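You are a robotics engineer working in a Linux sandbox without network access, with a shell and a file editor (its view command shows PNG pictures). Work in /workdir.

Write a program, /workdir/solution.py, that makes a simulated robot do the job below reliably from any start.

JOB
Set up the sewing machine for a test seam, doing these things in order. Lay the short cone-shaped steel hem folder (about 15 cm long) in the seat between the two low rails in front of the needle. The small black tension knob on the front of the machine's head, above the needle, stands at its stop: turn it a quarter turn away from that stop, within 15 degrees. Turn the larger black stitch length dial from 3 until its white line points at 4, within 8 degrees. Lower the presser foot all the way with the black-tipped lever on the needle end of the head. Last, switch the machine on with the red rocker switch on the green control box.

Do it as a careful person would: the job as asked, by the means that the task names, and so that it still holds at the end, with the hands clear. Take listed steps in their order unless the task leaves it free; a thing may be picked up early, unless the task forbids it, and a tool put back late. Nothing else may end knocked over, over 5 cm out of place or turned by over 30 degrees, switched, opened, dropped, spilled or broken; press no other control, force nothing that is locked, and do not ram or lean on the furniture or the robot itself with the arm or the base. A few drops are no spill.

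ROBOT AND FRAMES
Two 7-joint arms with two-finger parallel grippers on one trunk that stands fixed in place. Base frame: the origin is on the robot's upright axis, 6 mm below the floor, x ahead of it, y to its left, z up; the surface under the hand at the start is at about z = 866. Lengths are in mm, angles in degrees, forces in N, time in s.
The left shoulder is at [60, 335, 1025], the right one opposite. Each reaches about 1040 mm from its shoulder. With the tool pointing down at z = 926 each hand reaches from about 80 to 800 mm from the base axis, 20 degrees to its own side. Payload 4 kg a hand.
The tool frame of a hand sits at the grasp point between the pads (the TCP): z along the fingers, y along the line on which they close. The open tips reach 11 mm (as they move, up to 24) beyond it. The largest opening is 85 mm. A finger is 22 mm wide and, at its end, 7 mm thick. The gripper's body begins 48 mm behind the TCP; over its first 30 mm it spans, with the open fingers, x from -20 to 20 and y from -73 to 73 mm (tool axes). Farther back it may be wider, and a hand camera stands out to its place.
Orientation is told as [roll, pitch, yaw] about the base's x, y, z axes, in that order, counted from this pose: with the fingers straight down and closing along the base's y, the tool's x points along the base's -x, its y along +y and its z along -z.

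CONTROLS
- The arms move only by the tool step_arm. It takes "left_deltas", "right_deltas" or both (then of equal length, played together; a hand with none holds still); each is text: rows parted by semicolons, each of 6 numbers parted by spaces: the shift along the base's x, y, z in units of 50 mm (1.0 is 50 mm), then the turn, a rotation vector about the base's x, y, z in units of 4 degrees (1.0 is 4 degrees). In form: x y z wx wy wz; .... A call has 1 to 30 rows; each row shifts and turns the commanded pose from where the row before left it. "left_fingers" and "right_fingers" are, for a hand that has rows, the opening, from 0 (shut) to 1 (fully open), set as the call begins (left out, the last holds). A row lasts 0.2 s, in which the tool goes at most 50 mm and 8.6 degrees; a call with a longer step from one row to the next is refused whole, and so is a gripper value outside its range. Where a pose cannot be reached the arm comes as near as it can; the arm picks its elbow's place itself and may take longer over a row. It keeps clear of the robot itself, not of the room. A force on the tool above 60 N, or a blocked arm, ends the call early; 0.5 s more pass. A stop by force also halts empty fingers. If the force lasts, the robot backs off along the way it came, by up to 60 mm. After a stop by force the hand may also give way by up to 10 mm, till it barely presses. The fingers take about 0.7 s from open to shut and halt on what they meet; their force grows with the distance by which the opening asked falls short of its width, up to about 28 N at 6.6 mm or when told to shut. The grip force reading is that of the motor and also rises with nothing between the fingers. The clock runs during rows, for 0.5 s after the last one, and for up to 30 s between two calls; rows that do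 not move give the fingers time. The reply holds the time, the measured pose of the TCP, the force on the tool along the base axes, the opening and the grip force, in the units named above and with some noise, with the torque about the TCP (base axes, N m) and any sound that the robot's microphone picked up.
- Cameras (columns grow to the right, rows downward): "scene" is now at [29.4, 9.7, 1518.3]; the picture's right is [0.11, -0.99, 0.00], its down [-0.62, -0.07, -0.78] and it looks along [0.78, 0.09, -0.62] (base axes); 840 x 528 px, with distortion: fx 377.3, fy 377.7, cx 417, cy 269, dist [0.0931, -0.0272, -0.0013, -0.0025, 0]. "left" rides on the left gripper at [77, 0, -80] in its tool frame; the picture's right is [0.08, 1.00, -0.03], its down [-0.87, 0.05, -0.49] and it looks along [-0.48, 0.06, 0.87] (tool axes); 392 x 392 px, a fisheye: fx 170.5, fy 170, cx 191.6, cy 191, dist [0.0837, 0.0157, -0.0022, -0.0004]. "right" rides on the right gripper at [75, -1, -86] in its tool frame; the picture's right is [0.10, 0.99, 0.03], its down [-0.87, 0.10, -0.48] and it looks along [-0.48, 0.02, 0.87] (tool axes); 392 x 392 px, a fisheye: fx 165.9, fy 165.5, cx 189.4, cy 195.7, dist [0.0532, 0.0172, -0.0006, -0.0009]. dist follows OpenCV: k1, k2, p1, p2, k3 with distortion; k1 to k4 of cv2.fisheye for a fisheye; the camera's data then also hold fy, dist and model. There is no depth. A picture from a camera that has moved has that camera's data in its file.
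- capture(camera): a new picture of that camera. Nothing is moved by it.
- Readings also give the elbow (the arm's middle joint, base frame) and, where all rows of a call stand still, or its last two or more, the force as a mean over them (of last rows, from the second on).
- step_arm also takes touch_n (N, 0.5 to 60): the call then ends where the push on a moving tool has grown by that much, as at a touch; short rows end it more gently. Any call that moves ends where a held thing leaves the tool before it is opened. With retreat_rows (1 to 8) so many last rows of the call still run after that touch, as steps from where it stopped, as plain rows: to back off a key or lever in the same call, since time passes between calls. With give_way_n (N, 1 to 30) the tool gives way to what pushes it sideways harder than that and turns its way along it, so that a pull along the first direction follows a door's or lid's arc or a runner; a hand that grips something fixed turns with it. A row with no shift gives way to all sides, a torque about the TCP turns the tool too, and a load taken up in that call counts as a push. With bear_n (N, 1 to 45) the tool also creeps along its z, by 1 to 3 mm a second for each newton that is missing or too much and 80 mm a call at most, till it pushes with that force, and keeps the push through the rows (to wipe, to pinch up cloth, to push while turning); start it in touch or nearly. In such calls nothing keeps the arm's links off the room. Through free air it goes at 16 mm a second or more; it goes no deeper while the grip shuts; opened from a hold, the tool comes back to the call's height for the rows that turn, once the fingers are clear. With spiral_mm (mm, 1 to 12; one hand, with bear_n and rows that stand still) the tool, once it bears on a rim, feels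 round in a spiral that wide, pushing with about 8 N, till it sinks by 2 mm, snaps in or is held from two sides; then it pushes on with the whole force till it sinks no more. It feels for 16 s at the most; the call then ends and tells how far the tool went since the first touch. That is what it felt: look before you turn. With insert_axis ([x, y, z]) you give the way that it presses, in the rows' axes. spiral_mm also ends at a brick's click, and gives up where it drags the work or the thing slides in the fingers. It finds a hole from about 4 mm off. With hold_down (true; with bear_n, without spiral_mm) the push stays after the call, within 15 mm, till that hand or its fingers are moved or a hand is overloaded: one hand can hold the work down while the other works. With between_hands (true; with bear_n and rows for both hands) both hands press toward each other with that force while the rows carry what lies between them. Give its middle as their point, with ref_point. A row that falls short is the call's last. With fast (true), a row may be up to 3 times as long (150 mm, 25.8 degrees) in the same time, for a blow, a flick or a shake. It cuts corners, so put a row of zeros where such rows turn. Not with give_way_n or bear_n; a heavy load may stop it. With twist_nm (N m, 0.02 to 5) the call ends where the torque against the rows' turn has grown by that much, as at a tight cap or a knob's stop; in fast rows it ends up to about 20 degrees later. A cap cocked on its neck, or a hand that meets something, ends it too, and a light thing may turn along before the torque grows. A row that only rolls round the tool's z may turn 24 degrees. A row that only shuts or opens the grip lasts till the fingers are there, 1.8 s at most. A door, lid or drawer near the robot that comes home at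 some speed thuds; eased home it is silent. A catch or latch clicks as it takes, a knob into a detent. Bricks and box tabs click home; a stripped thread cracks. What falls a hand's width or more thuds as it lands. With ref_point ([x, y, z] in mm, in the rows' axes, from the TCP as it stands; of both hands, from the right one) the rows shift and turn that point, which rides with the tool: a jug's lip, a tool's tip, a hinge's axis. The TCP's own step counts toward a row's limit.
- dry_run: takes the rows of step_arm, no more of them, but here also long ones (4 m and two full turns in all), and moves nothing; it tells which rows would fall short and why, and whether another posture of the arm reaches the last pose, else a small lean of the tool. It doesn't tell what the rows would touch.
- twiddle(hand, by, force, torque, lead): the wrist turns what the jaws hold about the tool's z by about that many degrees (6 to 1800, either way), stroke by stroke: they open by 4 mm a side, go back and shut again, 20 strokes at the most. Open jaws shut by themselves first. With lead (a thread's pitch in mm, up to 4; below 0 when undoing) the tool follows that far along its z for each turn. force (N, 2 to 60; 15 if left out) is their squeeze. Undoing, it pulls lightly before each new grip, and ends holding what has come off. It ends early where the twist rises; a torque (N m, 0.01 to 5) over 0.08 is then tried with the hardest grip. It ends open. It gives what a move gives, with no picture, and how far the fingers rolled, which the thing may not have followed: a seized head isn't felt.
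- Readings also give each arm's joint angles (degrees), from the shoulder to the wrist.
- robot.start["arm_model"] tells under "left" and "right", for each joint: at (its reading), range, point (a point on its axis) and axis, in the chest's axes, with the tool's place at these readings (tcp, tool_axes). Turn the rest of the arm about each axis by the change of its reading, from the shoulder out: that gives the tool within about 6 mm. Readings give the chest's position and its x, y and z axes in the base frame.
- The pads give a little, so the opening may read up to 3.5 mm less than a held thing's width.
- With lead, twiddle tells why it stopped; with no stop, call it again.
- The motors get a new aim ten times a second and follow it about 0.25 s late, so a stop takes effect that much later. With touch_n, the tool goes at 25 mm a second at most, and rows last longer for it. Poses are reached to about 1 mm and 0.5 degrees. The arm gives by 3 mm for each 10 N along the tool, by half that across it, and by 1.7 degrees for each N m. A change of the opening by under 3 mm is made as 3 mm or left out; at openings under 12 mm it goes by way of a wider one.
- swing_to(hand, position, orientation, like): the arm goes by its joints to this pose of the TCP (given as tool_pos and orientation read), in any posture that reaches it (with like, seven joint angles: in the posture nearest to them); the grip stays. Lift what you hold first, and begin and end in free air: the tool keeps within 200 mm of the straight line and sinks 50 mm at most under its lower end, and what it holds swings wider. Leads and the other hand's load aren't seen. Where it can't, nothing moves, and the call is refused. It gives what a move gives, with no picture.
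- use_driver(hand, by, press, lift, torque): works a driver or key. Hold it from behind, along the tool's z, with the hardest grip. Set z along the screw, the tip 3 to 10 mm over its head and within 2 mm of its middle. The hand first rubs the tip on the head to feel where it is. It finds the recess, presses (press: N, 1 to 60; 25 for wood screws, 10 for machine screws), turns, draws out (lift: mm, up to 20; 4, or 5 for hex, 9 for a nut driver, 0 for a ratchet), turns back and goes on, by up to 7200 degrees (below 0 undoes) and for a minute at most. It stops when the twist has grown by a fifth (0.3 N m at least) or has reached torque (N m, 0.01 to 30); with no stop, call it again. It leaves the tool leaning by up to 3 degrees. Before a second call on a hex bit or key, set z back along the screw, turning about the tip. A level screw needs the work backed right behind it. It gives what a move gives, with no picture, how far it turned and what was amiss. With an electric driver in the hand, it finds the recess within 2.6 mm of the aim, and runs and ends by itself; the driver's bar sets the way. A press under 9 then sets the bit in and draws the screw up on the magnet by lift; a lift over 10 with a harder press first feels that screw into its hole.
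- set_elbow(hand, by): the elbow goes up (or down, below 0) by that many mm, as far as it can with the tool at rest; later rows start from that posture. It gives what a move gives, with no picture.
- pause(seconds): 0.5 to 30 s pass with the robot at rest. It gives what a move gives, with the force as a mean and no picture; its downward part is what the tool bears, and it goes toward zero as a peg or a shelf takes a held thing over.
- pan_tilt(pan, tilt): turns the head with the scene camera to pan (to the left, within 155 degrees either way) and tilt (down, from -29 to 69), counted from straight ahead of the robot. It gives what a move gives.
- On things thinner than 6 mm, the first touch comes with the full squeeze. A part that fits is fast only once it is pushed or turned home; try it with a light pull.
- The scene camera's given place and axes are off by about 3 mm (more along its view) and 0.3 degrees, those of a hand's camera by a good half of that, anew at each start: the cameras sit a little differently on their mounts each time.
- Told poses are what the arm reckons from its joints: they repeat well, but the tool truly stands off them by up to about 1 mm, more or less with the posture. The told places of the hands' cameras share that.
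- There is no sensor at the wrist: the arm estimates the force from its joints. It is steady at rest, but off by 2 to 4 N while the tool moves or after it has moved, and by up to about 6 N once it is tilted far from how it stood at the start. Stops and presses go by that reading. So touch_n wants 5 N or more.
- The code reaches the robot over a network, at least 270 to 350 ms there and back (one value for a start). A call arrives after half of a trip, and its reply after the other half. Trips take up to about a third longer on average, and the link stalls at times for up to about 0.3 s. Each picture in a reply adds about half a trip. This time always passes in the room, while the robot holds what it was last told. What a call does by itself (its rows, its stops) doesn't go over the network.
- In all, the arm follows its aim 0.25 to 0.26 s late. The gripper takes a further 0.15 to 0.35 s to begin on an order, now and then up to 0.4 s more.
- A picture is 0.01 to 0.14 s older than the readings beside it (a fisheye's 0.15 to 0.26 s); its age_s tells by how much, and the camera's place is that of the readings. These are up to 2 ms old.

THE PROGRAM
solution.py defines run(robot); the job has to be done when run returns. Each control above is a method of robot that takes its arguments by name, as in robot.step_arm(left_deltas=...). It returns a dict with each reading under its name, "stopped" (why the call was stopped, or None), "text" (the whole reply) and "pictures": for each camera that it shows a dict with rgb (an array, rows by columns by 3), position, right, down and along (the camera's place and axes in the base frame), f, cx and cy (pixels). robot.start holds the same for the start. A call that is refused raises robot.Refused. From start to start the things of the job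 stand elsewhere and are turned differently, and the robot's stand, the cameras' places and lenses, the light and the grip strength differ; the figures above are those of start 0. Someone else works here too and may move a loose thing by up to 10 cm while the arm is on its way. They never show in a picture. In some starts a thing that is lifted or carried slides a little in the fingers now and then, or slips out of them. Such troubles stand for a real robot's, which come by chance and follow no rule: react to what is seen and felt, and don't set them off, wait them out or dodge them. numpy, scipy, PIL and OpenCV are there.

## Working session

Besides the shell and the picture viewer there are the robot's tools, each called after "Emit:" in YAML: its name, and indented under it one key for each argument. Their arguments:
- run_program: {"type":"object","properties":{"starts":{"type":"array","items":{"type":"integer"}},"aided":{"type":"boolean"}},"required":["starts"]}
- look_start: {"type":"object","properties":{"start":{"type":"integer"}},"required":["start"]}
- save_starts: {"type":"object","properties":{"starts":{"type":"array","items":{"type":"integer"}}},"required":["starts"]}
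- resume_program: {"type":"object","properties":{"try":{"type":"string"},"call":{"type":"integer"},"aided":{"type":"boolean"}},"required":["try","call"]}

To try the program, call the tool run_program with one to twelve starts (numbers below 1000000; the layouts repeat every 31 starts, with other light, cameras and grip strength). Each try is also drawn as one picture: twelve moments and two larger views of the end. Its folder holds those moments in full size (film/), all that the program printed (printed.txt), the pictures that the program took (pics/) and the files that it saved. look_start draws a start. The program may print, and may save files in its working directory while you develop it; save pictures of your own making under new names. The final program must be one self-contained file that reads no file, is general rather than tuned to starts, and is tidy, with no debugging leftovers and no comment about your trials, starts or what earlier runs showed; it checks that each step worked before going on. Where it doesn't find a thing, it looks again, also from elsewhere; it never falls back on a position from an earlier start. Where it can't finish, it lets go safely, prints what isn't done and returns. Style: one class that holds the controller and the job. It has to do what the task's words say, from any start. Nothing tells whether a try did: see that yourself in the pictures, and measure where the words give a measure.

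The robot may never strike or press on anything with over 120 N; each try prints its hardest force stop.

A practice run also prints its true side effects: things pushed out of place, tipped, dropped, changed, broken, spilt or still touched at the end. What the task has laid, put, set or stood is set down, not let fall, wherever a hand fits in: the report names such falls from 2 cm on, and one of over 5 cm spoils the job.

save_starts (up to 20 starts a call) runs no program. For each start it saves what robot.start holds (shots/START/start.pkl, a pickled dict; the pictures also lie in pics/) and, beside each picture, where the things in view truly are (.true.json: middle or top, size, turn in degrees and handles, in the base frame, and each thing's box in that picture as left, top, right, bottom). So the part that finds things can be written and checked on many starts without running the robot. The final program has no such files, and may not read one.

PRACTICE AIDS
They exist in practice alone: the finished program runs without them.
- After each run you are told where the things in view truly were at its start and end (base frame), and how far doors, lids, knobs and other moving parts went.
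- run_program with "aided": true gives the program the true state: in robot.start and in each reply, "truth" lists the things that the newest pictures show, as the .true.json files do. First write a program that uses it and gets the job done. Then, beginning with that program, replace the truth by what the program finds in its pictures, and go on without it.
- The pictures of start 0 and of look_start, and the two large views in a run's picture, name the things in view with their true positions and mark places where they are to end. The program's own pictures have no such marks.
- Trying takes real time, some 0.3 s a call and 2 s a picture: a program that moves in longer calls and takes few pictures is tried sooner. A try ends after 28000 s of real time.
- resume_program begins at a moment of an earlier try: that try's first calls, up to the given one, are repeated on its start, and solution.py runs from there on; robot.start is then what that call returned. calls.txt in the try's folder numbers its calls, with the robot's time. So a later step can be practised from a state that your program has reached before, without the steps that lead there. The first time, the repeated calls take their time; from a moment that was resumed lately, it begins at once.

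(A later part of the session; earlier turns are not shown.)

```bash
cd /workdir && ls && ls dev && wc dev/sol.py && cat dev/sol.py | sed -n 1,420p
```

```text
dev
pics
runs
shots
solution.py
start0
view
cand.py
cand_a.pkl
cand_b.pkl
cand_saved.pkl
common.py
data.py
ed.py
ev.py
ev2.py
ev3.py
ev4.py
fake.py
geo.py
hook.py
mont.py
o1.txt
o2.txt
odd.py
odd2.py
p2.py
p3.py
plantest.py
rep.py
sol.py
summ.py
t.py
tab.py
tab2.py
v1.py
v2.py
v3.py
x1.py
x2.py
x3.py
xbase.py
  893  5207 44751 dev/sol.py
"""Set up the sewing machine for a test seam.

Places on the machine are given in its own frame: the origin lies on the table
under the foot of the tension knob, x points away from the operator, y to the
left and z up. The frame's place, heading and scale are fitted to the pictures.
A pose is a pair (position, rotation matrix) in the base frame. The folder's lie
is (x, y, heading) in the machine's frame, the heading being that of its tip.
"""
import collections
import itertools

import cv2
import numpy as np
from scipy.interpolate import interp1d
from scipy.ndimage import gaussian_filter1d, maximum_filter
from scipy.spatial.transform import Rotation, Slerp

X, Y, Z = np.eye(3)

# ------------------------------------------------------------------- geometry


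def unit(v):
    v = np.asarray(v, float)
    return v / (np.linalg.norm(v, axis=-1, keepdims=True) + 1e-12)


def wrap(degrees):
    return (degrees + 180) % 360 - 180


def turn(axis, degrees):
    return Rotation.from_rotvec(unit(axis) * degrees, degrees=True).as_matrix()


def row_between(start, end):
    """The shift and the turn that lead from one pose to another."""
    return np.r_[end[0] - start[0], Rotation.from_matrix(end[1] @ start[1].T).as_rotvec(degrees=True)]


def as_text(rows):
    return "; ".join(" ".join(f"{value:.4f}" for value in row / [50, 50, 50, 4, 4, 4]) for row in rows)


def pointing(pitch, heading=0.0, roll=0.0):
    """Tool axes for fingers that point pitch below level, the camera on top."""
    return turn(Z, heading) @ turn(Y, pitch) @ np.c_[Z, -Y, X] @ turn(Z, roll)


def ball_angles(rotations):
    """The two unbroken runs of z-y-z angles that give a series of rotations."""
    m = np.moveaxis(rotations, 0, -1)
    angles = np.degrees(np.arctan2([m[1, 2], np.hypot(m[0, 2], m[1, 2]), m[2, 1]],
                                   [m[0, 2], m[2, 2], -m[2, 0]])).T
    flipped = wrap(angles * [1, -1, 1] + [180, 0, 180])
    flips = np.r_[0, np.cumsum(np.abs(wrap(np.diff(angles[:, 0]))) > 90)][:, None]
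    return [np.unwrap(np.where(flips % 2 == odd, angles, flipped), period=360, axis=0) for odd in (0, 1)]


def to_base(frame, points):
    """Machine points in the base frame; frame is (x, y, z, heading, scale)."""
    return frame[:3] + frame[4] * np.asarray(points, float) @ turn(Z, frame[3]).T


def project(picture, points):
    """Pixels at which a picture shows points of the base frame."""
    x, y, z = np.moveaxis((points - picture["position"]) @ picture["axes"].T, -1, 0)
    k = picture["dist"]
    if picture["model"] == "fisheye":
        r = np.hypot(x, y) + 1e-9
        t = np.arctan2(r, z)
        gain = t * np.polyval([k[3], k[2], k[1], k[0], 1], t * t) / r
        u, v = x * gain, y * gain
    else:
        z = np.maximum(z, 0.5 * np.hypot(x, y) + 1e-9)
        x, y = x / z, y / z
        r2 = x * x + y * y
        gain = np.polyval([k[4], k[1], k[0], 1], r2)
        u = x * gain + 2 * k[2] * x * y + k[3] * (r2 + 2 * x * x)
        v = y * gain + 2 * k[3] * x * y + k[2] * (r2 + 2 * y * y)
    return np.stack([picture["f"] * u + picture["cx"], picture["fy"] * v + picture["cy"]], -1)


def ray_through(picture, pixel):
    """Direction in the base frame in which a pixel looks."""
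    ray = Z.copy()
    for _ in range(30):
        miss = pixel - project(picture, picture["position"] + ray @ picture["axes"])
        ray[:2] += 0.8 * miss / picture["f"]
    return unit(ray @ picture["axes"])


def blur(image, sigma):
    return cv2.GaussianBlur(image, (0, 0), sigma)


def colours_at(picture, pixels):
    return cv2.remap(picture["rgb"], pixels.astype(np.float32), None, cv2.INTER_LINEAR,
                     borderMode=cv2.BORDER_REPLICATE)


def in_sight(picture, points):
    """Which points lie within the picture and not behind the camera's own gripper."""
    pixels, rays = project(picture, points), unit(points - picture["position"])
    size = np.array(picture["rgb"].shape[1::-1])
    seen = ((pixels > 4) & (pixels < size - 5)).all(-1) & (rays @ picture["axes"][2] > 0.4)
    if picture["model"] == "fisheye":
        seen &= np.linalg.norm(pixels - [picture["cx"], picture["cy"]], axis=-1) < 0.47 * size[0]
    if "tool" in picture:
        position, axes = picture["tool"]
        eye, rays = (picture["position"] - position) @ axes, rays @ axes
        past = eye + rays * ((-FINGER_HALF - eye[0]) / np.minimum(rays[..., :1], -1e-6))
        beyond = past[..., 2] > tip_length(picture["opening"]) + 7
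        between = (np.abs(past[..., 1]) < picture["opening"] / 2 - 3) & (past[..., 2] > -20)
        seen &= beyond | between
    return seen


def tip_length(opening):
    """How far the finger tips reach beyond the TCP."""
    return np.interp(opening, [0, 15, 30, 45, 60, 85], [24.3, 24.7, 24.0, 22.3, 19.4, 11.0])


# An outline is an array of edge samples. Each row holds a point, the edge's
# direction, its outward normal, the colour mix that rises outward, and the
# radius to which the edge is rounded.


def line(start, end, outward, count, tone, rounding=0.0):
    start, end = np.array(start, float), np.array(end, float)
    return np.array([np.r_[start + (end - start) * (i + 0.5) / count, unit(end - start),
                           outward, tone, rounding] for i in range(count)])


def rectangle(middle, half_length, half_width, counts, tone, rounding=0.0):
    sides = (half_length, half_width, counts[0]), (half_width, half_length, counts[1])
    return np.vstack([line(middle + sign * out - 0.85 * along, middle + sign * out + 0.85 * along,
                           sign * unit(out), count, tone, rounding)
                      for along, out, count in sides for sign in (1, -1)])


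def rim(knob, count, gap, rounding=4.0):
    """Rim of a black knob, but for gap degrees to both sides of its top."""
    normals = [turn(X, angle) @ Z for angle in np.linspace(gap, 360 - gap, count)]
    radius = knob.diameter / 2 - rounding
    return np.array([np.r_[knob.middle + radius * n, np.cross(n, X), n, DARK, rounding] for n in normals])


def rocker_outline(angle):
    axes = turn(Y, angle)
    return rectangle(ROCKER + 3 * axes[:, 2], 18 * axes[:, 0], 9 * Y, (4, 3), RED, 2.0)


def paddle_outline(angle):
    axes = turn(Y, angle)
    return rectangle(LEVER_PIVOT + axes @ [-68, 0, -29], 11 * axes[:, 0], 9 * Y, (4, 4), DARK, 3.0)


def silhouette(picture, frame, outline):
    """An outline as a camera sees it: base points and their outward normals."""
    heading = turn(Z, frame[3])
    points = to_base(frame, outline[:, :3])
    normals = unit(np.cross(outline[:, 3:6] @ heading.T, points - picture["position"]))
    normals[(normals * (outline[:, 6:9] @ heading.T)).sum(1) < 0] *= -1
    return points + normals * outline[:, 12:] * frame[4], normals


def contrast(picture, frame, outline, margin, shifts=np.zeros((1, 3))):
    """How well (up to 1) an outline shows in a picture, for each of some shifts."""
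    points, normals = silhouette(picture, frame, outline)
    points = points + shifts[:, None]
    outer = colours_at(picture, project(picture, points + margin * normals))
    inner = colours_at(picture, project(picture, points - margin * normals))
    rise = ((outer - inner) * outline[:, 9:12]).sum(-1) / ((outer + inner).mean(-1) / 2 + 10)
    return (np.tanh(rise / 0.4) * in_sight(picture, points)).mean(1)


def find_edges(picture, frame, outline, reach):
    """The outline's samples with an edge within reach pixels, and the pixels of these edges."""
    points, normals = silhouette(picture, frame, outline)
    pixels = project(picture, points)
    across = unit(project(picture, points + normals) - pixels)
    steps = np.arange(-10 * reach - 25, 10 * reach + 26) / 10
    colours = colours_at(picture, pixels[:, None] + across[:, None] * steps[:, None])
    profile = (colours * outline[:, None, 9:12]).sum(2) / (colours.mean((1, 2)) + 10)[:, None]
    slope = 10 * gaussian_filter1d(profile, 7, axis=1, order=1)[:, 25:-25]
    best = slope.argmax(1)
    found = in_sight(picture, points) & (slope.max(1) > 0.08) & (best > 0) & (best < 20 * reach)
    return outline[found], (pixels + across * steps[best + 25, None])[found], across[found]


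# ------------------------------------------------------------------ the robot

SIDE = {"left": 1, "right": -1}
FINGERS_DOWN = np.diag([-1.0, 1.0, -1.0])
FULL_OPENING = 85.0
FINGER_HALF = 11.0
# Balls (x, y, z, radius in the tool's frame) around the gripper, the wrist and the cameras.
HAND_BALLS = np.array([[0, 38, -50, 30], [0, -38, -50, 30], [0, 0, -100, 44], [0, 0, -170, 48],
                       [0, 0, -240, 50], [0, 0, -310, 55], [77, 0, -85, 24], [58, 0, -170, 32]], float)
# How far a camera may sit from its told place: shifts in mm, then turns in degrees.
MOUNT_PLAY = {"scene": [3, 3, 5, 0.3, 0.3, 0.3], "left": [2, 2, 2.5, 0.2, 0.2, 0.2],
              "right": [2, 2, 2.5, 0.2, 0.2, 0.2]}

# ---------------------------------------------------------------- the machine

DARK, PALE, RED = (1, 0, 0), (0.8, 0, -1), (-1, 1, 0)
BENCH_HEIGHT = 860.0
LABEL = np.array([8.5, -112.8, 183.5])
# A knob: the middle of its rim, its diameter, and how far past the rim the fingers may reach.
Knob = collections.namedtuple("Knob", "middle diameter depth")
KNOB = Knob((-15.4, -0.15, 114.0), 23.2, 10.0)
DIAL = Knob((-19.6, -236.5, 123.7), 41.0, 6.5)
VIEW_GAP = 34.0
DIAL_FACE = -24.5
DIAL_MARK_4 = 20.0  # degrees clockwise from upright
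LEVER_PIVOT = np.array([68.0, 76.0, 118.9])
ROCKER, ROCKER_TILT = np.array([-45.0, -371.3, 43.5]), 12.0
SEAT = np.array([-50.0, 7.6, 0.0])
SEAT_FRONT, BED_FRONT = -114.0, -38.8
MACHINE_OUTLINE = np.vstack([
    rectangle(LABEL, 53.4 * Y, 14.5 * Z, (10, 4), DARK),
    rim(KNOB, 14, 75),
    rim(DIAL, 18, 20),
    line([BED_FRONT, 160, 0.8], [BED_FRONT, 65, 0.8], -X, 6, PALE),
    line([BED_FRONT, -50, 0.8], [BED_FRONT, -295, 0.8], -X, 12, PALE),
    line([-35, 166.7, 0.8], [135, 166.7, 0.8], Y, 8, PALE),
    line([-36, -303.3, 0.8], [-10, -303.3, 0.8], -Y, 3, PALE),
    rocker_outline(-ROCKER_TILT)])
# Boxes (low and high corner) around the head, the arm, the pillar and the control box.
MACHINE_BOXES = np.array([[[-20, -18, 80], [95, 90, 235]], [[5, -300, 135], [90, 0, 270]],
                          [[-45, -370, 0], [110, -180, 270]], [[-90, -450, 0], [0, -345, 55]]], float)

# ----------------------------------------------------------------- the folder

FOLDER_GRIP, FOLDER_WIDTH = np.array([-25.0, 5.0, 0.0]), 38.0
CARRY_HEIGHT = 38.0
# Plan outlines, tip toward +x. On wood all of the folder shows, on the grey bed only its cone.
FOLDER_SHAPE = np.array([(-70, 23), (-42, 23), (-42, 14), (-33, 17), (-33, 23), (36, 20), (70, 17), (38, 17),
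                         (34, 7), (26, -1), (-31, -16), (-33, -12), (-42, -12), (-42, -24), (-71, -24)])
CONE_SHAPE = np.array([(-38, 16), (0, 14), (28, 11), (27, 1), (-27, -13), (-41, -11)])
CELL = 2.0  # mm to a pixel of a plan view


def steel_map(picture, cells):
    """A plan view, from 0 to 1, of narrow things that are bluer than their ground."""
    rgb = blur(colours_at(picture, project(picture, cells)), 0.8)
    warmth = (rgb[..., 0] - rgb[..., 2]) / (rgb.sum(-1) + 60)
    disc = cv2.getStructuringElement(cv2.MORPH_ELLIPSE, (27, 27))
    ground = cv2.morphologyEx(blur(warmth, 1), cv2.MORPH_CLOSE, disc)
    span = 0.7 * np.maximum(ground - float(np.percentile(warmth, 2)), 0) + 0.035
    return np.clip((ground - warmth) / span, 0, 1) * in_sight(picture, cells)


def stencil(shape, heading):
    drawn = np.zeros((87 * 4, 87 * 4), np.float32)
    cv2.fillPoly(drawn, [np.int32(shape @ turn(Z, heading)[:2, :2].T * 4 / CELL + 87 * 2)], 1)
    return blur(cv2.resize(drawn, (87, 87), interpolation=cv2.INTER_AREA), 0.8)


def likeness(steel, wood, heading):
    """For each cell of a steel map, the correlation with a folder that lies there at a heading."""
    cone, whole = 0.8 * stencil(CONE_SHAPE, heading), stencil(FOLDER_SHAPE, heading)
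    window = np.minimum(12 * blur(whole, 3), 1)
    window /= window.sum()

    def mean(plan, weights=1):
        return cv2.filter2D(plan, -1, window * weights)

    seen, drawn = mean(steel), (window * cone).sum() + mean(wood, whole - cone)
    drawn_spread = (window * cone ** 2).sum() + mean(wood, whole ** 2 - cone ** 2) - drawn ** 2
    shared = mean(steel, cone) + mean(steel * wood, whole - cone) - seen * drawn
    return shared / np.sqrt((mean(steel ** 2) - seen ** 2 + 0.003) * drawn_spread)


class SewingSetup:
    """The controller and the job. A step that fails raises RuntimeError."""

    def __init__(self, robot):
        self.robot = robot
        self.now = robot.start
        self.arms = {hand: self.measure_arm(hand) for hand in SIDE}
        between_hands = self.pose("left")[0] + self.pose("right")[0]
        self.bearing = np.degrees(np.arctan2(between_hands[1], between_hands[0]))
        self.hand = None  # the hand at work; the other one is parked
        self.parked = set()
        self.holds_folder = False
        self.frame = None
        self.mounts = {camera: np.zeros(6) for camera in MOUNT_PLAY}
        self.sightings = []
        self.turned = {KNOB: 0.0, DIAL: 0.0}

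    # ------------------------------------------------------------- the job

    def run(self):
        steps = [("find the machine", self.find_machine),
                 ("lay the hem folder in its seat", self.seat_folder),
                 ("turn the tension knob", self.turn_knob),
                 ("set the stitch length dial to 4", self.set_dial),
                 ("lower the presser foot", self.lower_foot),
                 ("switch the machine on", self.switch_on)]
        for index, (name, step) in enumerate(steps):
            if not any(self.attempt(name, step) for _ in range(3)):
                print("Not done:", "; ".join(name for name, _ in steps[index:]))
                return
        self.attempt("withdraw the hand", self.withdraw)
        print("The machine is set up.")

    def attempt(self, name, step):
        """Whether a step went through. After a failure the hand lets go and backs off."""
        for action in (step, self.let_go):
            try:
                action()
                return action is step
            except (RuntimeError, self.robot.Refused) as trouble:
                print(f"Trouble while trying to {name}: {trouble}")
        return False

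    def turn_knob(self):
        """The knob bears no mark, so its turn is counted by the wrist that holds it."""
        hold = self.face_control(KNOB, 90)
        for _ in range(3):
            self.twist_control(KNOB, 90 - self.turned[KNOB], hold)
            if abs(self.turned[KNOB] - 90) < 5:
                return
        raise RuntimeError(f"the knob has turned by {self.turned[KNOB]:.0f} degrees")

    def set_dial(self):
        hold = self.face_control(DIAL, 40)
        for _ in range(4):
            missing = wrap(DIAL_MARK_4 - self.dial_angle(self.capture(self.hand)))
            if abs(missing) < 3.5:
                return
            self.twist_control(DIAL, missing, hold)
        raise RuntimeError("the dial's line does not point at 4")

    def lower_foot(self):
        def at(pitch, *points):
            return [self.fingertip_pose([x, LEVER_PIVOT[1] + 1, z], pitch) for x, z in points]

        view, over = (-90, 95), [(-45, 186), (14, 184)]
        arc = [(13, 168), (10, 160), (6, 150), (2, 138), (0, 125), (0, 101)]
        pitch = self.engage([(rank, pitch, at(pitch, view, *over, arc[-1]))
                             for rank, pitch in enumerate((30, 36, 42))])
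        self.move(at(pitch, view), opening=0)
        self.look_at_machine()
        self.move(at(pitch, *over), step=20)
        self.move(at(pitch, *arc), step=5, exact=False)
        stopped = self.press_home(*at(pitch, (0, 96.5)), tolerance=3.5)
        self.shift(25 * Z)
        self.move(at(pitch, (-50, 115), view), step=20)
        angle = self.best_angle(self.look_at_machine(), paddle_outline, range(-4, 64, 2))
        if not stopped or angle > 6:
            raise RuntimeError("the lever is not at its lower stop")

    def switch_on(self):
        def at(pitch, *points):
            return [self.fingertip_pose(ROCKER + [x, 0, z], pitch) for x, z in points]

        above, view, pressed = (-40, 80), (-65, 40), (12.5, 3)
        pitch = self.engage([(rank, pitch, at(pitch, above, view, pressed))
                             for rank, pitch in enumerate((60, 52, 45, 38))])
        for pose in at(pitch, above, view):
            self.move([pose], opening=0)
            self.look_at_machine()
        self.move(at(pitch, (12.5, 28), (12.5, 13)), step=15)
        stopped = self.press_home(*at(pitch, pressed), tolerance=2.0)
        self.shift(30 * Z)
        self.move(at(pitch, view), step=20)
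        angle = self.best_angle(self.capture(self.hand), rocker_outline, range(-16, 17, 2))
        self.move(at(pitch, above))
        if not stopped or angle < -2:
            raise RuntimeError("the rocker has not tipped to I")

    # ------------------------------------------------ knobs, lever, switch

    def control_pose(self, knob, gap, roll, hold):
        """The pads on a knob's axis, with their foremost corner gap mm short of its rim."""
        heading = turn(Z, self.frame[3])
        axes = heading @ turn(X, roll) @ hold
        lead = FINGER_HALF * (axes[:, 0] + axes[:, 2]) @ heading[:, 0]
        pads = to_base(self.frame, knob.middle) - (gap + lead) * heading[:, 0]
        return pads - (tip_length(knob.diameter) - FINGER_HALF) * axes[:, 2], axes

    def face_control(self, knob, degrees):
        """Bring a hand before a knob and look from both ends of the turn; the hold to use."""
        options = []
        for pitch, roll in itertools.product((0, 10, 20, 30, 38), (0, 40, -40)):
            hold = turn(X, roll) @ pointing(pitch)
            stations = (VIEW_GAP, 1), (VIEW_GAP, -1), (-knob.depth, -1), (-knob.depth, 1), (VIEW_GAP, 1)
            route = [self.control_pose(knob, gap, side * degrees / 2, hold) for gap, side in stations]
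            options.append(((pitch / 18) ** 2 + abs(roll) / 20, (hold, route[:2]), route))
        hold, views = self.engage(options)
        for view in views:
            self.move([view], opening=knob.diameter * self.frame[4] + 18)
            self.look_at_machine()
        return hold

    def twist_control(self, knob, degrees, hold):
        """Grip a knob, turn it clockwise, let go and back off."""
        width, axis = knob.diameter * self.frame[4], turn(Z, self.frame[3]) @ X
        self.move([self.control_pose(knob, 20, -degrees / 2, hold)], opening=width + 18)
        self.move([self.control_pose(knob, -knob.depth, -degrees / 2, hold)], step=5, touch_n=12)
        if abs(self.grip(0) - width) > 4:
            raise RuntimeError("the fingers did not close on the knob")
        before, count = self.pose(), int(abs(degrees) / 4) + 1
        self.play([np.r_[0, 0, 0, axis * degrees / count]] * count, twist_nm=1.2,
                  ref_point=(to_base(self.frame, knob.middle) - before[0]).tolist())
        self.turned[knob] += row_between(before, self.pose())[3:] @ axis
        if abs(self.opening() - width) > 4:
            raise RuntimeError("the knob slipped from the fingers")
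        self.grip(width + 18)
        self.shift(-(VIEW_GAP + knob.depth) * axis)

    def fingertip_pose(self, point, pitch):
        """Shut fingers with the lower edge of their tips at a point of the machine."""
        axes = pointing(pitch, self.frame[3])
        return to_base(self.frame, point) - axes @ [-FINGER_HALF, 0, tip_length(0)], axes

    def press_home(self, home, tolerance):
```

```bash
cd /workdir && sed -n 420,893p dev/sol.py
```

```text
    def press_home(self, home, tolerance):
        """Press down bit by bit; whether the tool came to a stop at that pose or at a click."""
        heights, clicked, stop_height = [self.pose()[0][2]], False, home[0][2]
        for _ in range(16):
            reply = self.shift(-2.5 * Z, step=1.25)
            clicked |= "click" in str(reply.get("heard"))
            heights.append(self.pose()[0][2])
            stalled = len(heights) > 2 and heights[-3] - heights[-1] < 1.2
            if stalled and (clicked or heights[-1] < stop_height + tolerance):
                return True
            force = np.linalg.norm(self.now[self.hand + "_ft_force"])
            if reply["stopped"] or force > 48 or heights[-1] < stop_height - 8:
                break
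        return False

    # ---------------------------------------------------------- the folder

    def seat_folder(self):
        lie = None
        for _ in range(10):
            if lie is None:
                lie = self.search_folder()
            lie = self.shift_folder(lie)
            if lie is not None and self.is_seated(lie):
                return
        raise RuntimeError("the folder does not lie between the rails")

    def search_folder(self):
        """Look for the folder from the head, then from a hand over several parts of the table."""
        for picture in itertools.chain(self.head_views(3), self.table_views()):
            lie = self.spot_folder(picture, (-230, -50), 340)
            if lie is not None:
                return lie
        raise RuntimeError("the folder is not in sight")

    def table_views(self):
        for x, y in ((-140, 0), (-330, -60), (-180, -190), (-220, 130)):
            views = [(to_base(self.frame, [x, y, 190]), pointing(pitch, self.frame[3])) for pitch in (60, 80, 45)]
            self.move([self.engage([(rank, view, [view]) for rank, view in enumerate(views)])],
                      opening=FULL_OPENING)
            yield self.capture(self.hand)

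    @staticmethod
    def is_seated(lie):
        along, across, heading = lie - SEAT
        return abs(along) < 14 and abs(across) + 0.6 * abs(wrap(heading)) < 11

    def grip_pose(self, lie, hold, height=0.0, back=0.0):
        """The tool at the cone's wide end, with the tips' lowest corner at that height."""
        heading = turn(Z, self.frame[3] + lie[2])
        axes = heading @ hold
        spot = to_base(self.frame, [lie[0], lie[1], 0]) + heading @ FOLDER_GRIP * self.frame[4]
        corner = -FINGER_HALF * np.clip(4 * axes[2, 0], -1, 1)
        position = spot - axes @ [corner, 0, tip_length(FOLDER_WIDTH * self.frame[4]) + back]
        return position + (height + 26 * abs(axes[2, 1])) * Z, axes

    def carry_route(self, lie, goal, hold):
        return [self.grip_pose(lie + (goal - lie) * part, hold, CARRY_HEIGHT)
                for part in np.linspace(0.2, 1, 5)]

    def shift_options(self, lie):
        """Ways to move the folder: into its seat, or else toward lying straight in front of it."""
        ways = [((55 - pitch) / 7, pointing(pitch), SEAT) for pitch in (55, 48, 42, 36) if abs(lie[2]) < 32]
        turns = (5, 0), (5.5, 360 * np.sign(lie[2])), (5.5, np.clip(lie[2], -22, 22)), \
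            (10, lie[2] / 2), (12, lie[2])
        for (drawback, heading), pitch, facing, lean in itertools.product(
                turns, (90, 70, 50), (0, 180), (0, 12, -12)):
            goal = np.array([self.standoff(), 0, heading])
            if self.apart(lie, goal) > 40:
                ways.append((drawback + ((90 - pitch) / 20) ** 2 + abs(lean) / 4,
                             turn(X, lean) @ pointing(pitch, facing), goal))
        for drawback, hold, goal in ways:
            route = [self.grip_pose(lie, hold, back=75), self.grip_pose(lie, hold),
                     *self.carry_route(lie, goal, hold), self.grip_pose(goal, hold)]
            if min(map(self.clearance, route)) > 4:
                yield drawback, (hold, goal), route

    def shift_folder(self, lie):
        """Pick the folder up and lay it down once; how it lies then, or None if not seen."""
        hold, goal = self.engage(self.shift_options(lie))
        planned = lie
        for _ in range(4):
            self.move([self.grip_pose(lie, hold, back=75)], opening=FULL_OPENING)
            aimed, lie = lie, self.spot_folder(self.look_at_machine(), lie, 150)
            if lie is None or self.apart(lie, planned) > 35:
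                return lie
            if self.apart(lie, aimed) < 6:
                break
        if self.is_seated(lie):
            return lie
        if self.pick_folder(lie, hold) and self.carry_folder(lie, goal, hold):
            lie = goal
        self.release_folder()
        position, axes = self.pose()
        self.move([(position - 55 * axes[:, 2], axes)], opening=FULL_OPENING)
        return self.spot_folder(self.look_at_machine(), lie, 150)

    @staticmethod
    def apart(lie, other):
        return np.linalg.norm(lie[:2] - other[:2]) + abs(wrap(lie[2] - other[2]))

    def pick_folder(self, lie, hold):
        """Feel for the table, grip just above it and lift; whether the folder came along."""
        width = FOLDER_WIDTH * self.frame[4]
        growth = (tip_length(width + 18) - tip_length(width)) * hold[2, 2]
        self.move([self.grip_pose(lie, hold, 24)], step=20, opening=width + 18)
        self.move([self.grip_pose(lie, hold, 5)], step=4, exact=False, touch_n=7)
        if not self.now["stopped"]:
            self.shift(-18 * Z, step=1.5, touch_n=6)
        if self.pose()[0][2] > self.grip_pose(lie, hold, 8)[0][2]:
            return False
        self.shift((growth + 1.5) * Z)
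        for _ in range(3):
            if self.grip(0) < width + 3.5:
                break
            self.grip(width + 18)  # a rail was caught as well: grip higher
            self.shift(2.5 * Z)
        self.holds_folder = abs(self.opening() - width) < 6
        if self.holds_folder:
            self.shift(CARRY_HEIGHT * Z)
        return self.still_holds()

    def still_holds(self):
        self.holds_folder &= self.opening() > 5
        return self.holds_folder and not self.now["stopped"]

    def carry_folder(self, lie, goal, hold):
        """Carry the folder low over the table; whether it is still held above its goal."""
        self.move(self.carry_route(lie, goal, hold), step=20, exact=False)
        return self.still_holds()

    def release_folder(self):
        """Set down what is held, open a little and lift the fingers off."""
        if self.holds_folder and self.grip(0) > 5:
            self.shift(-(CARRY_HEIGHT + 15) * Z, step=2, touch_n=6)
        self.grip(max(self.opening(), FOLDER_WIDTH * self.frame[4]) + 10)
        self.holds_folder = False
        self.shift(25 * Z)

    def let_go(self):
        if self.hand is None:
            return
        if self.holds_folder:
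            self.release_folder()
        elif self.opening() > 5:
            self.grip(self.opening() + 15)
        self.shift(-45 * self.pose()[1][:, 2])
        self.withdraw()

    # -------------------------------------------------------------- seeing

    def capture(self, camera):
        """A picture with its camera's place, corrected by what is known of its mount."""
        shot = self.robot.capture(camera=camera)["pictures"][camera]
        picture = dict(shot, camera=camera, rgb=np.asarray(shot["rgb"], np.float32),
                       told=(np.array(shot["position"]),
                             np.array([shot["right"], shot["down"], shot["along"]])))
        if camera in SIDE:
            picture.update(tool=self.pose(camera), opening=self.now[camera + "_grip_width"])
        return self.mounted(picture, self.mounts[camera])

    @staticmethod
    def mounted(picture, mount):
        position, axes = picture["told"]
        return dict(picture, position=position + mount[:3] @ axes,
                    axes=Rotation.from_rotvec(mount[3:], degrees=True).as_matrix() @ axes)

    def head_views(self, count):
        """Pictures from the head with both arms aside: ahead first, then around."""
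        self.withdraw()
        for hand in sorted(set(SIDE) - self.parked, key=lambda hand: SIDE[hand] * self.bearing):
            self.park(hand)
        for pan, tilt in ((0, 42), (-20, 50), (20, 50), (-50, 40), (50, 40))[:count]:
            self.now = self.robot.pan_tilt(pan=float(self.bearing + pan), tilt=tilt)
            yield self.capture("scene")

    def find_machine(self):
        """Find the machine from the head, then measure its distance and size from a hand."""
        for picture in self.head_views(5):
            self.sightings = []
            score, self.frame = self.guess_frame(picture)
            if score > 0.4 and self.align(picture, (4, 2)):
                break
        else:
            raise RuntimeError("the machine is not in sight")
        surveys = [[(to_base(self.frame, place), pointing(pitch, self.frame[3], roll))
                    for place, pitch, roll in (([-230, -20, 230], 48, 0), ([-180, -aside, 190], 40, 20),
                                               ([-140, 10, 160], 42, -20))] for aside in (150, 80, 10)]
        for view in self.engage([(rank, views, views) for rank, views in enumerate(surveys)]):
            self.move([view], opening=FULL_OPENING)
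            picture = self.capture(self.hand)
            shifts = 3.0 * np.array(list(itertools.product(range(-8, 9), repeat=3)))
            scores = contrast(picture, self.frame, MACHINE_OUTLINE, 4, shifts)
            self.frame[:3] += shifts[np.argmax(scores - 0.001 * np.linalg.norm(shifts, axis=1))]
            if not self.align(picture, (5, 3, 2)):
                raise RuntimeError("the hand's camera does not show the machine where expected")

    @staticmethod
    def guess_frame(picture):
        """Try the greenest spots as the maker's label; the best score and its frame."""
        blurred = cv2.GaussianBlur(picture["rgb"], (0, 0), sigmaX=9, sigmaY=3) + 15
        green = np.log(blurred[..., 1] / blurred[..., 0])
        rows, columns = np.nonzero(green == maximum_filter(green, 21))
        offsets = np.array(list(itertools.product([0], range(-30, 31, 6), (-5, 0, 5))))
        guesses = [(0.0, None)]
        for peak in np.argsort(-green[rows, columns])[:8]:
            ray = ray_through(picture, np.array([columns[peak], rows[peak]]))
            if not -0.8 < ray[2] < -0.2:
                continue
            bearing = np.degrees(np.arctan2(ray[1], ray[0]))
            for scale, heading in itertools.product(np.arange(0.89, 1.125, 0.01),
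                                                    bearing + np.arange(-42, 43, 3.5)):
                distance = ((BENCH_HEIGHT + LABEL[2]) * scale - picture["position"][2]) / ray[2]
                frame = np.r_[picture["position"] + distance * ray, heading, scale]
                frame[:3] = to_base(frame, -LABEL)
                shifts = offsets @ turn(Z, heading).T
                scores = contrast(picture, frame, MACHINE_OUTLINE, 5, shifts)
                frame[:3] += shifts[scores.argmax()]
                guesses.append((scores.max(), frame))
        return max(guesses, key=lambda guess: guess[0])

    def look_at_machine(self):
        """A picture from the hand at work, which also refines the machine's frame."""
        picture = self.capture(self.hand)
        self.align(picture, (4, 2))
        return self.mounted(picture, self.mounts[self.hand])

    def align(self, picture, reaches):
        """Add a picture to the fit; whether enough of the machine's edges were found in it."""
        earlier = self.sightings, self.frame, self.mounts
        for reach in reaches:
            picture = self.mounted(picture, self.mounts[picture["camera"]])
            edges = find_edges(picture, self.frame, MACHINE_OUTLINE, reach)
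            expected = in_sight(picture, to_base(self.frame, MACHINE_OUTLINE[:, :3])).sum()
            if len(edges[0]) < max(15, 0.5 * expected):
                self.sightings, self.frame, self.mounts = earlier
                return False
            self.sightings = earlier[0] + [(picture, *edges)]
            self.fit()
        return True

    def fit(self):
        """Fit the machine's frame and the cameras' mounts to all edges seen so far."""
        play = np.concatenate(list(MOUNT_PLAY.values()))

        def misses(state):
            frame, mounts = state[:5], dict(zip(MOUNT_PLAY, state[5:].reshape(-1, 6)))
            parts = [state[5:] / play, [(frame[2] - BENCH_HEIGHT * frame[4]) / 25]]
            for picture, outline, pixels, across in self.sightings:
                picture = self.mounted(picture, mounts[picture["camera"]])
                drawn = project(picture, silhouette(picture, frame, outline)[0])
                parts.append(((drawn - pixels) * across).sum(1))
            return np.concatenate(parts)

        state = np.concatenate([self.frame, *self.mounts.values()])
        for softness in (3.0, 1.5, 0.8, 0.8):
            miss = misses(state)
            slopes = np.array([misses(state + d) - miss for d in 1e-4 * np.eye(len(state))]).T / 1e-4
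            weights = 1 / np.sqrt(1 + (miss / softness) ** 2)
            weights[:len(play) + 1] = 1
            state = state - np.linalg.lstsq(slopes * weights[:, None], miss * weights, rcond=None)[0]
        self.frame, self.mounts = state[:5], dict(zip(MOUNT_PLAY, state[5:].reshape(-1, 6)))

    def spot_folder(self, picture, near, reach):
        """How the folder lies, if a picture shows it within reach of a place; else None."""
        steps = np.arange(-reach - 80, reach + 81, CELL)
        x, y = np.meshgrid(near[0] + steps, near[1] + steps)
        steel = steel_map(picture, to_base(self.frame, np.dstack([x, y, np.full_like(x, 5)])))
        aside = np.abs(y - SEAT[1])
        wood = np.float32(x < np.where(aside < 41, SEAT_FRONT, BED_FRONT))
        allowance = 0.11 * ((x > SEAT_FRONT) & (aside < 70))  # steel shows faintly on steel
        within = (np.hypot(x - near[0], y - near[1]) < reach) & (x < -20)

        def find(heading):
            scores = (likeness(steel, wood, heading) + allowance) * within
            return scores.max(), x.flat[scores.argmax()], y.flat[scores.argmax()], wrap(heading)

        rough = max(map(find, range(0, 360, 6)))[3]
        score, *lie = max(map(find, rough + np.arange(-5, 6)))
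        return np.array(lie) if score > 0.84 else None

    def best_angle(self, picture, outline_at, angles):
        """The angle at which a hinged part's outline fits the picture best."""
        shifts = np.array(list(itertools.product((-0.7, 0, 0.7), repeat=3)))
        scores = [contrast(picture, self.frame, outline_at(angle), 0.6, shifts).max() for angle in angles]
        return np.average(angles, weights=np.exp(100 * np.array(scores)))

    def dial_angle(self, picture):
        """Where the dial's white line points, in degrees clockwise from upright."""
        right, up = np.meshgrid(*[np.arange(-17, 17.1, 0.25)] * 2)
        face = np.stack([np.full_like(up, DIAL_FACE), DIAL.middle[1] - right, DIAL.middle[2] + up], -1)
        grey = colours_at(picture, project(picture, to_base(self.frame, face))).mean(-1)
        ridge = cv2.morphologyEx(grey, cv2.MORPH_TOPHAT, np.ones((25, 25))) * (np.hypot(right, up) < 16.5)
        patches = cv2.connectedComponents((ridge > ridge.max() / 2).astype(np.uint8))[1]
        spots = np.c_[right.ravel(), up.ravel()][patches.ravel() == patches.flat[ridge.argmax()]]
        outward = unit(spots.mean(0))
        along = np.linalg.svd(spots - spots.mean(0), full_matrices=False)[2][0]
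        if ridge.max() < 20 or abs(along @ outward) < 0.96:
            raise RuntimeError("the dial's white line is not to be seen")
        return np.degrees(np.arctan2(*(outward + along * np.sign(along @ outward))))

    # -------------------------------------------------------------- moving

    def pose(self, hand=None):
        hand = hand or self.hand
        turned = Rotation.from_euler("xyz", self.now[hand + "_orientation"], degrees=True)
        return np.array(self.now[hand + "_tool_pos"], float), turned.as_matrix() @ FINGERS_DOWN

    def opening(self):
        return self.now[self.hand + "_grip_width"]

    def play(self, rows, opening=None, **options):
        """Run rows of shifts (mm) and turns (degrees) with the hand at work, till one is stopped."""
        if opening is not None:
            options[self.hand + "_fingers"] = float(np.clip(opening / FULL_OPENING, 0, 1))
        for first in range(0, len(rows), 30):
            options[self.hand + "_deltas"] = as_text(rows[first:first + 30])
            self.now = self.robot.step_arm(**options)
            if self.now["stopped"]:
                break
        return self.now

    def reaches(self, route):
        rows = as_text(map(row_between, [self.pose()] + route, route))
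        return "fall short" not in self.robot.dry_run(**{self.hand + "_deltas": rows})["text"]

    def grip(self, opening):
        self.play(np.zeros((4, 6)), opening)
        return self.opening()

    def shift(self, by, step=10.0, **options):
        count = max(1, int(np.ceil(np.linalg.norm(by) / step)))
        return self.play([np.r_[by / count, 0, 0, 0]] * count, **options)

    def move(self, poses, step=35.0, exact=True, **options):
        """Go straight from pose to pose; if exact, it is a failure not to arrive."""
        rows = []
        for row in map(row_between, [self.pose()] + poses, poses):
            count = int(max(np.linalg.norm(row[:3]) / step, np.linalg.norm(row[3:]) / 7)) + 1
            rows += [row / count] * count
        self.play(rows, **options)
        if exact and not self.is_at(poses[-1], self.hand):
            raise RuntimeError(f"the {self.hand} hand fell short ({self.now['stopped']})")

    def is_at(self, pose, hand):
        miss = row_between(self.pose(hand), pose)
        return np.linalg.norm(miss[:3]) < 6 and np.linalg.norm(miss[3:]) < 4

    def swing(self, hand, pose, joints):
        """Whether the arm went by its joints to that pose."""
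        orientation = Rotation.from_matrix(pose[1] @ FINGERS_DOWN).as_euler("xyz", degrees=True)
        try:
            self.now = self.robot.swing_to(hand=hand, position=pose[0].tolist(),
                                           orientation=orientation.tolist(), like=joints.tolist())
        except self.robot.Refused:
            return False
        self.parked.discard(hand)
        return self.is_at(pose, hand)

    def park(self, hand):
        """Put a hand high at its own side, out of the head's view and the other arm's way."""
        for spread in (48, 38):
            bearing = SIDE[hand] * (max(SIDE[hand] * self.bearing, 14) + spread)
            pose = turn(Z, bearing) @ [560, 0, 1220], pointing(80, bearing - 25 * SIDE[hand])
            if any(self.swing(hand, pose, joints) for _, _, joints in self.postures([pose] * 2, [hand])):
                self.parked.add(hand)
                self.hand = None if hand == self.hand else self.hand
                return
        raise RuntimeError(f"the {hand} arm cannot move aside")

    def withdraw(self):
        if self.hand is not None:
            self.move([self.aloft(self.pose())], exact=False)

    def engage(self, options):
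        """Of some (drawback, choice, route), take the easiest and bring a hand aloft for it."""
        plans = [(drawback + cost, choice, route, hand, joints) for drawback, choice, route in options
                 for cost, hand, joints in self.postures([self.aloft(route[0])] + route)]
        self.withdraw()
        for _, choice, route, hand, joints in sorted(plans, key=lambda plan: plan[0])[:30]:
            if self.hand is not None and (hand != self.hand or not self.swings_clear(hand, joints)):
                self.park(self.hand)
            if self.swings_clear(hand, joints) and self.swing(hand, self.aloft(route[0]), joints):
                self.hand = hand
                if self.reaches(route):
                    return choice
        raise RuntimeError("neither arm reaches there")

    # ------------------------------------------------------------ planning

    def to_machine(self, points):
        return (points - self.frame[:3]) @ turn(Z, self.frame[3]) / self.frame[4]

    def standoff(self):
        """The machine's x of a line across the table that the arms reach with ease."""
        return np.clip(self.to_machine(np.zeros(3))[0] + 600, -340, -200)

    def aloft(self, pose):
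        """The pose, high and clear of everything, by which a hand comes to a pose and leaves it."""
        (position, axes), slant = pose, pointing(55, self.frame[3])[:, 2]
        if axes[2, 2] < -0.75:
            axes = turn(np.cross(axes[:, 2], slant), np.degrees(np.arccos(min(axes[:, 2] @ slant, 1)))) @ axes
        gripper = to_base(self.frame, [self.standoff() - 70, self.to_machine(position)[1], 335])
        return gripper + 120 * axes[:, 2], axes

    def clearance(self, pose):
        """Least distance between the hand's body and the machine."""
        middles = self.to_machine(pose[0] + HAND_BALLS[:, :3] @ pose[1].T)[:, None]
        gaps = middles - np.clip(middles, MACHINE_BOXES[:, 0], MACHINE_BOXES[:, 1])
        return (np.linalg.norm(gaps, axis=2) * self.frame[4] - HAND_BALLS[:, 3:]).min()

    def measure_arm(self, hand):
        """The arm as a ball shoulder, an elbow and a ball wrist, upright at zero readings."""
        model = self.robot.start["arm_model"][hand]
        chain = np.array([*model["point"][1::2], model["tcp"]])
        turned, signs = np.eye(3), []
        for axis, angle in zip(model["axis"], model["at"]):
            signs.append(np.sign(np.sum(turned.T @ axis)))
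            turned = turn(axis, angle) @ turned
        return {"shoulder": chain[0] + self.robot.start["chest position"],
                "lengths": np.linalg.norm(np.diff(chain, axis=0), axis=1), "signs": np.array(signs),
                "tool": turned.T @ np.array(model["tool_axes"]).T, "range": np.array(model["range"])}

    def tracks(self, hand, positions, axes, swivel):
        """The runs of joint angles through some poses, the elbow swivel degrees outward from on top."""
        arm = self.arms[hand]
        upper, fore, tool = arm["lengths"]
        wrist = positions - tool * axes[:, :, 2] - arm["shoulder"]
        span, ahead = np.linalg.norm(wrist, axis=1, keepdims=True), unit(wrist)
        if span.min() < upper - fore or span.max() > upper + fore - 4:
            return []
        along = (upper ** 2 - fore ** 2 + span ** 2) / (2 * span)
        outward = Rotation.from_rotvec(-SIDE[hand] * swivel * ahead, degrees=True)
        elbow = along * ahead + np.sqrt(upper ** 2 - along ** 2) * outward.apply(unit(Z - ahead * ahead[:, 2:]))
        links = unit(elbow), unit(wrist - elbow)
        hinge, bend = unit(np.cross(*links)), np.degrees(np.arccos((links[0] * links[1]).sum(1)))
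        upper_axes, fore_axes = (np.stack([np.cross(hinge, link), hinge, link], -1) for link in links)
        return [np.c_[first, bend, last] * arm["signs"] for first in ball_angles(upper_axes)
                for last in ball_angles(fore_axes.transpose(0, 2, 1) @ axes @ arm["tool"].T)]

    def postures(self, route, hands=SIDE):
        """(cost, hand, first joint angles) for the ways to follow a route, the best first."""
        (positions, axes), marks = zip(*route), np.arange(len(route))
        between = np.linspace(0, marks[-1], 4 * marks[-1] + 1)
        positions = interp1d(marks, positions, axis=0)(between)
        axes = Slerp(marks, Rotation.from_matrix(axes))(between).as_matrix()
        found = []
        for hand, swivel in itertools.product(hands, (0, 20, 40)):
            low, high = self.arms[hand]["range"].T
            crossing = max(0, -SIDE[hand] * (positions[-1, 1] - 300 * axes[-1, 1, 2]))
            for track in self.tracks(hand, positions, axes, swivel):
                room = np.minimum(track - low, high - track).min(0)
                if room.min() > 4:
                    strains = np.r_[20 / room, np.abs(np.diff(track, axis=0)).max() / 45,
                                    swivel / 50, crossing / 130, 0.8 * (hand != self.hand)]
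                    found.append((strains @ strains, hand, track[0]))
        return sorted(found, key=lambda option: option[0])

    def swings_clear(self, hand, joints):
        """Whether the arm stays well above the table and off the machine on its way there."""
        arm = self.arms[hand]
        for angles in np.linspace(self.now[hand + "_joint angles"], joints, 15) * arm["signs"]:
            upper = Rotation.from_euler("ZYZ", angles[:3], degrees=True).as_matrix()
            fore = upper @ turn(Y, angles[3])
            tool = fore @ Rotation.from_euler("ZYZ", angles[4:], degrees=True).as_matrix()
            links = np.array([upper[:, 2], fore[:, 2], tool[:, 2]]) * arm["lengths"][:, None]
            chain = arm["shoulder"] + np.cumsum(links, axis=0)
            if chain[:, 2].min() < self.frame[2] + 190 or self.clearance((chain[2], tool @ arm["tool"])) < 60:
                return False
        return True


def run(robot):
    SewingSetup(robot).run()
```

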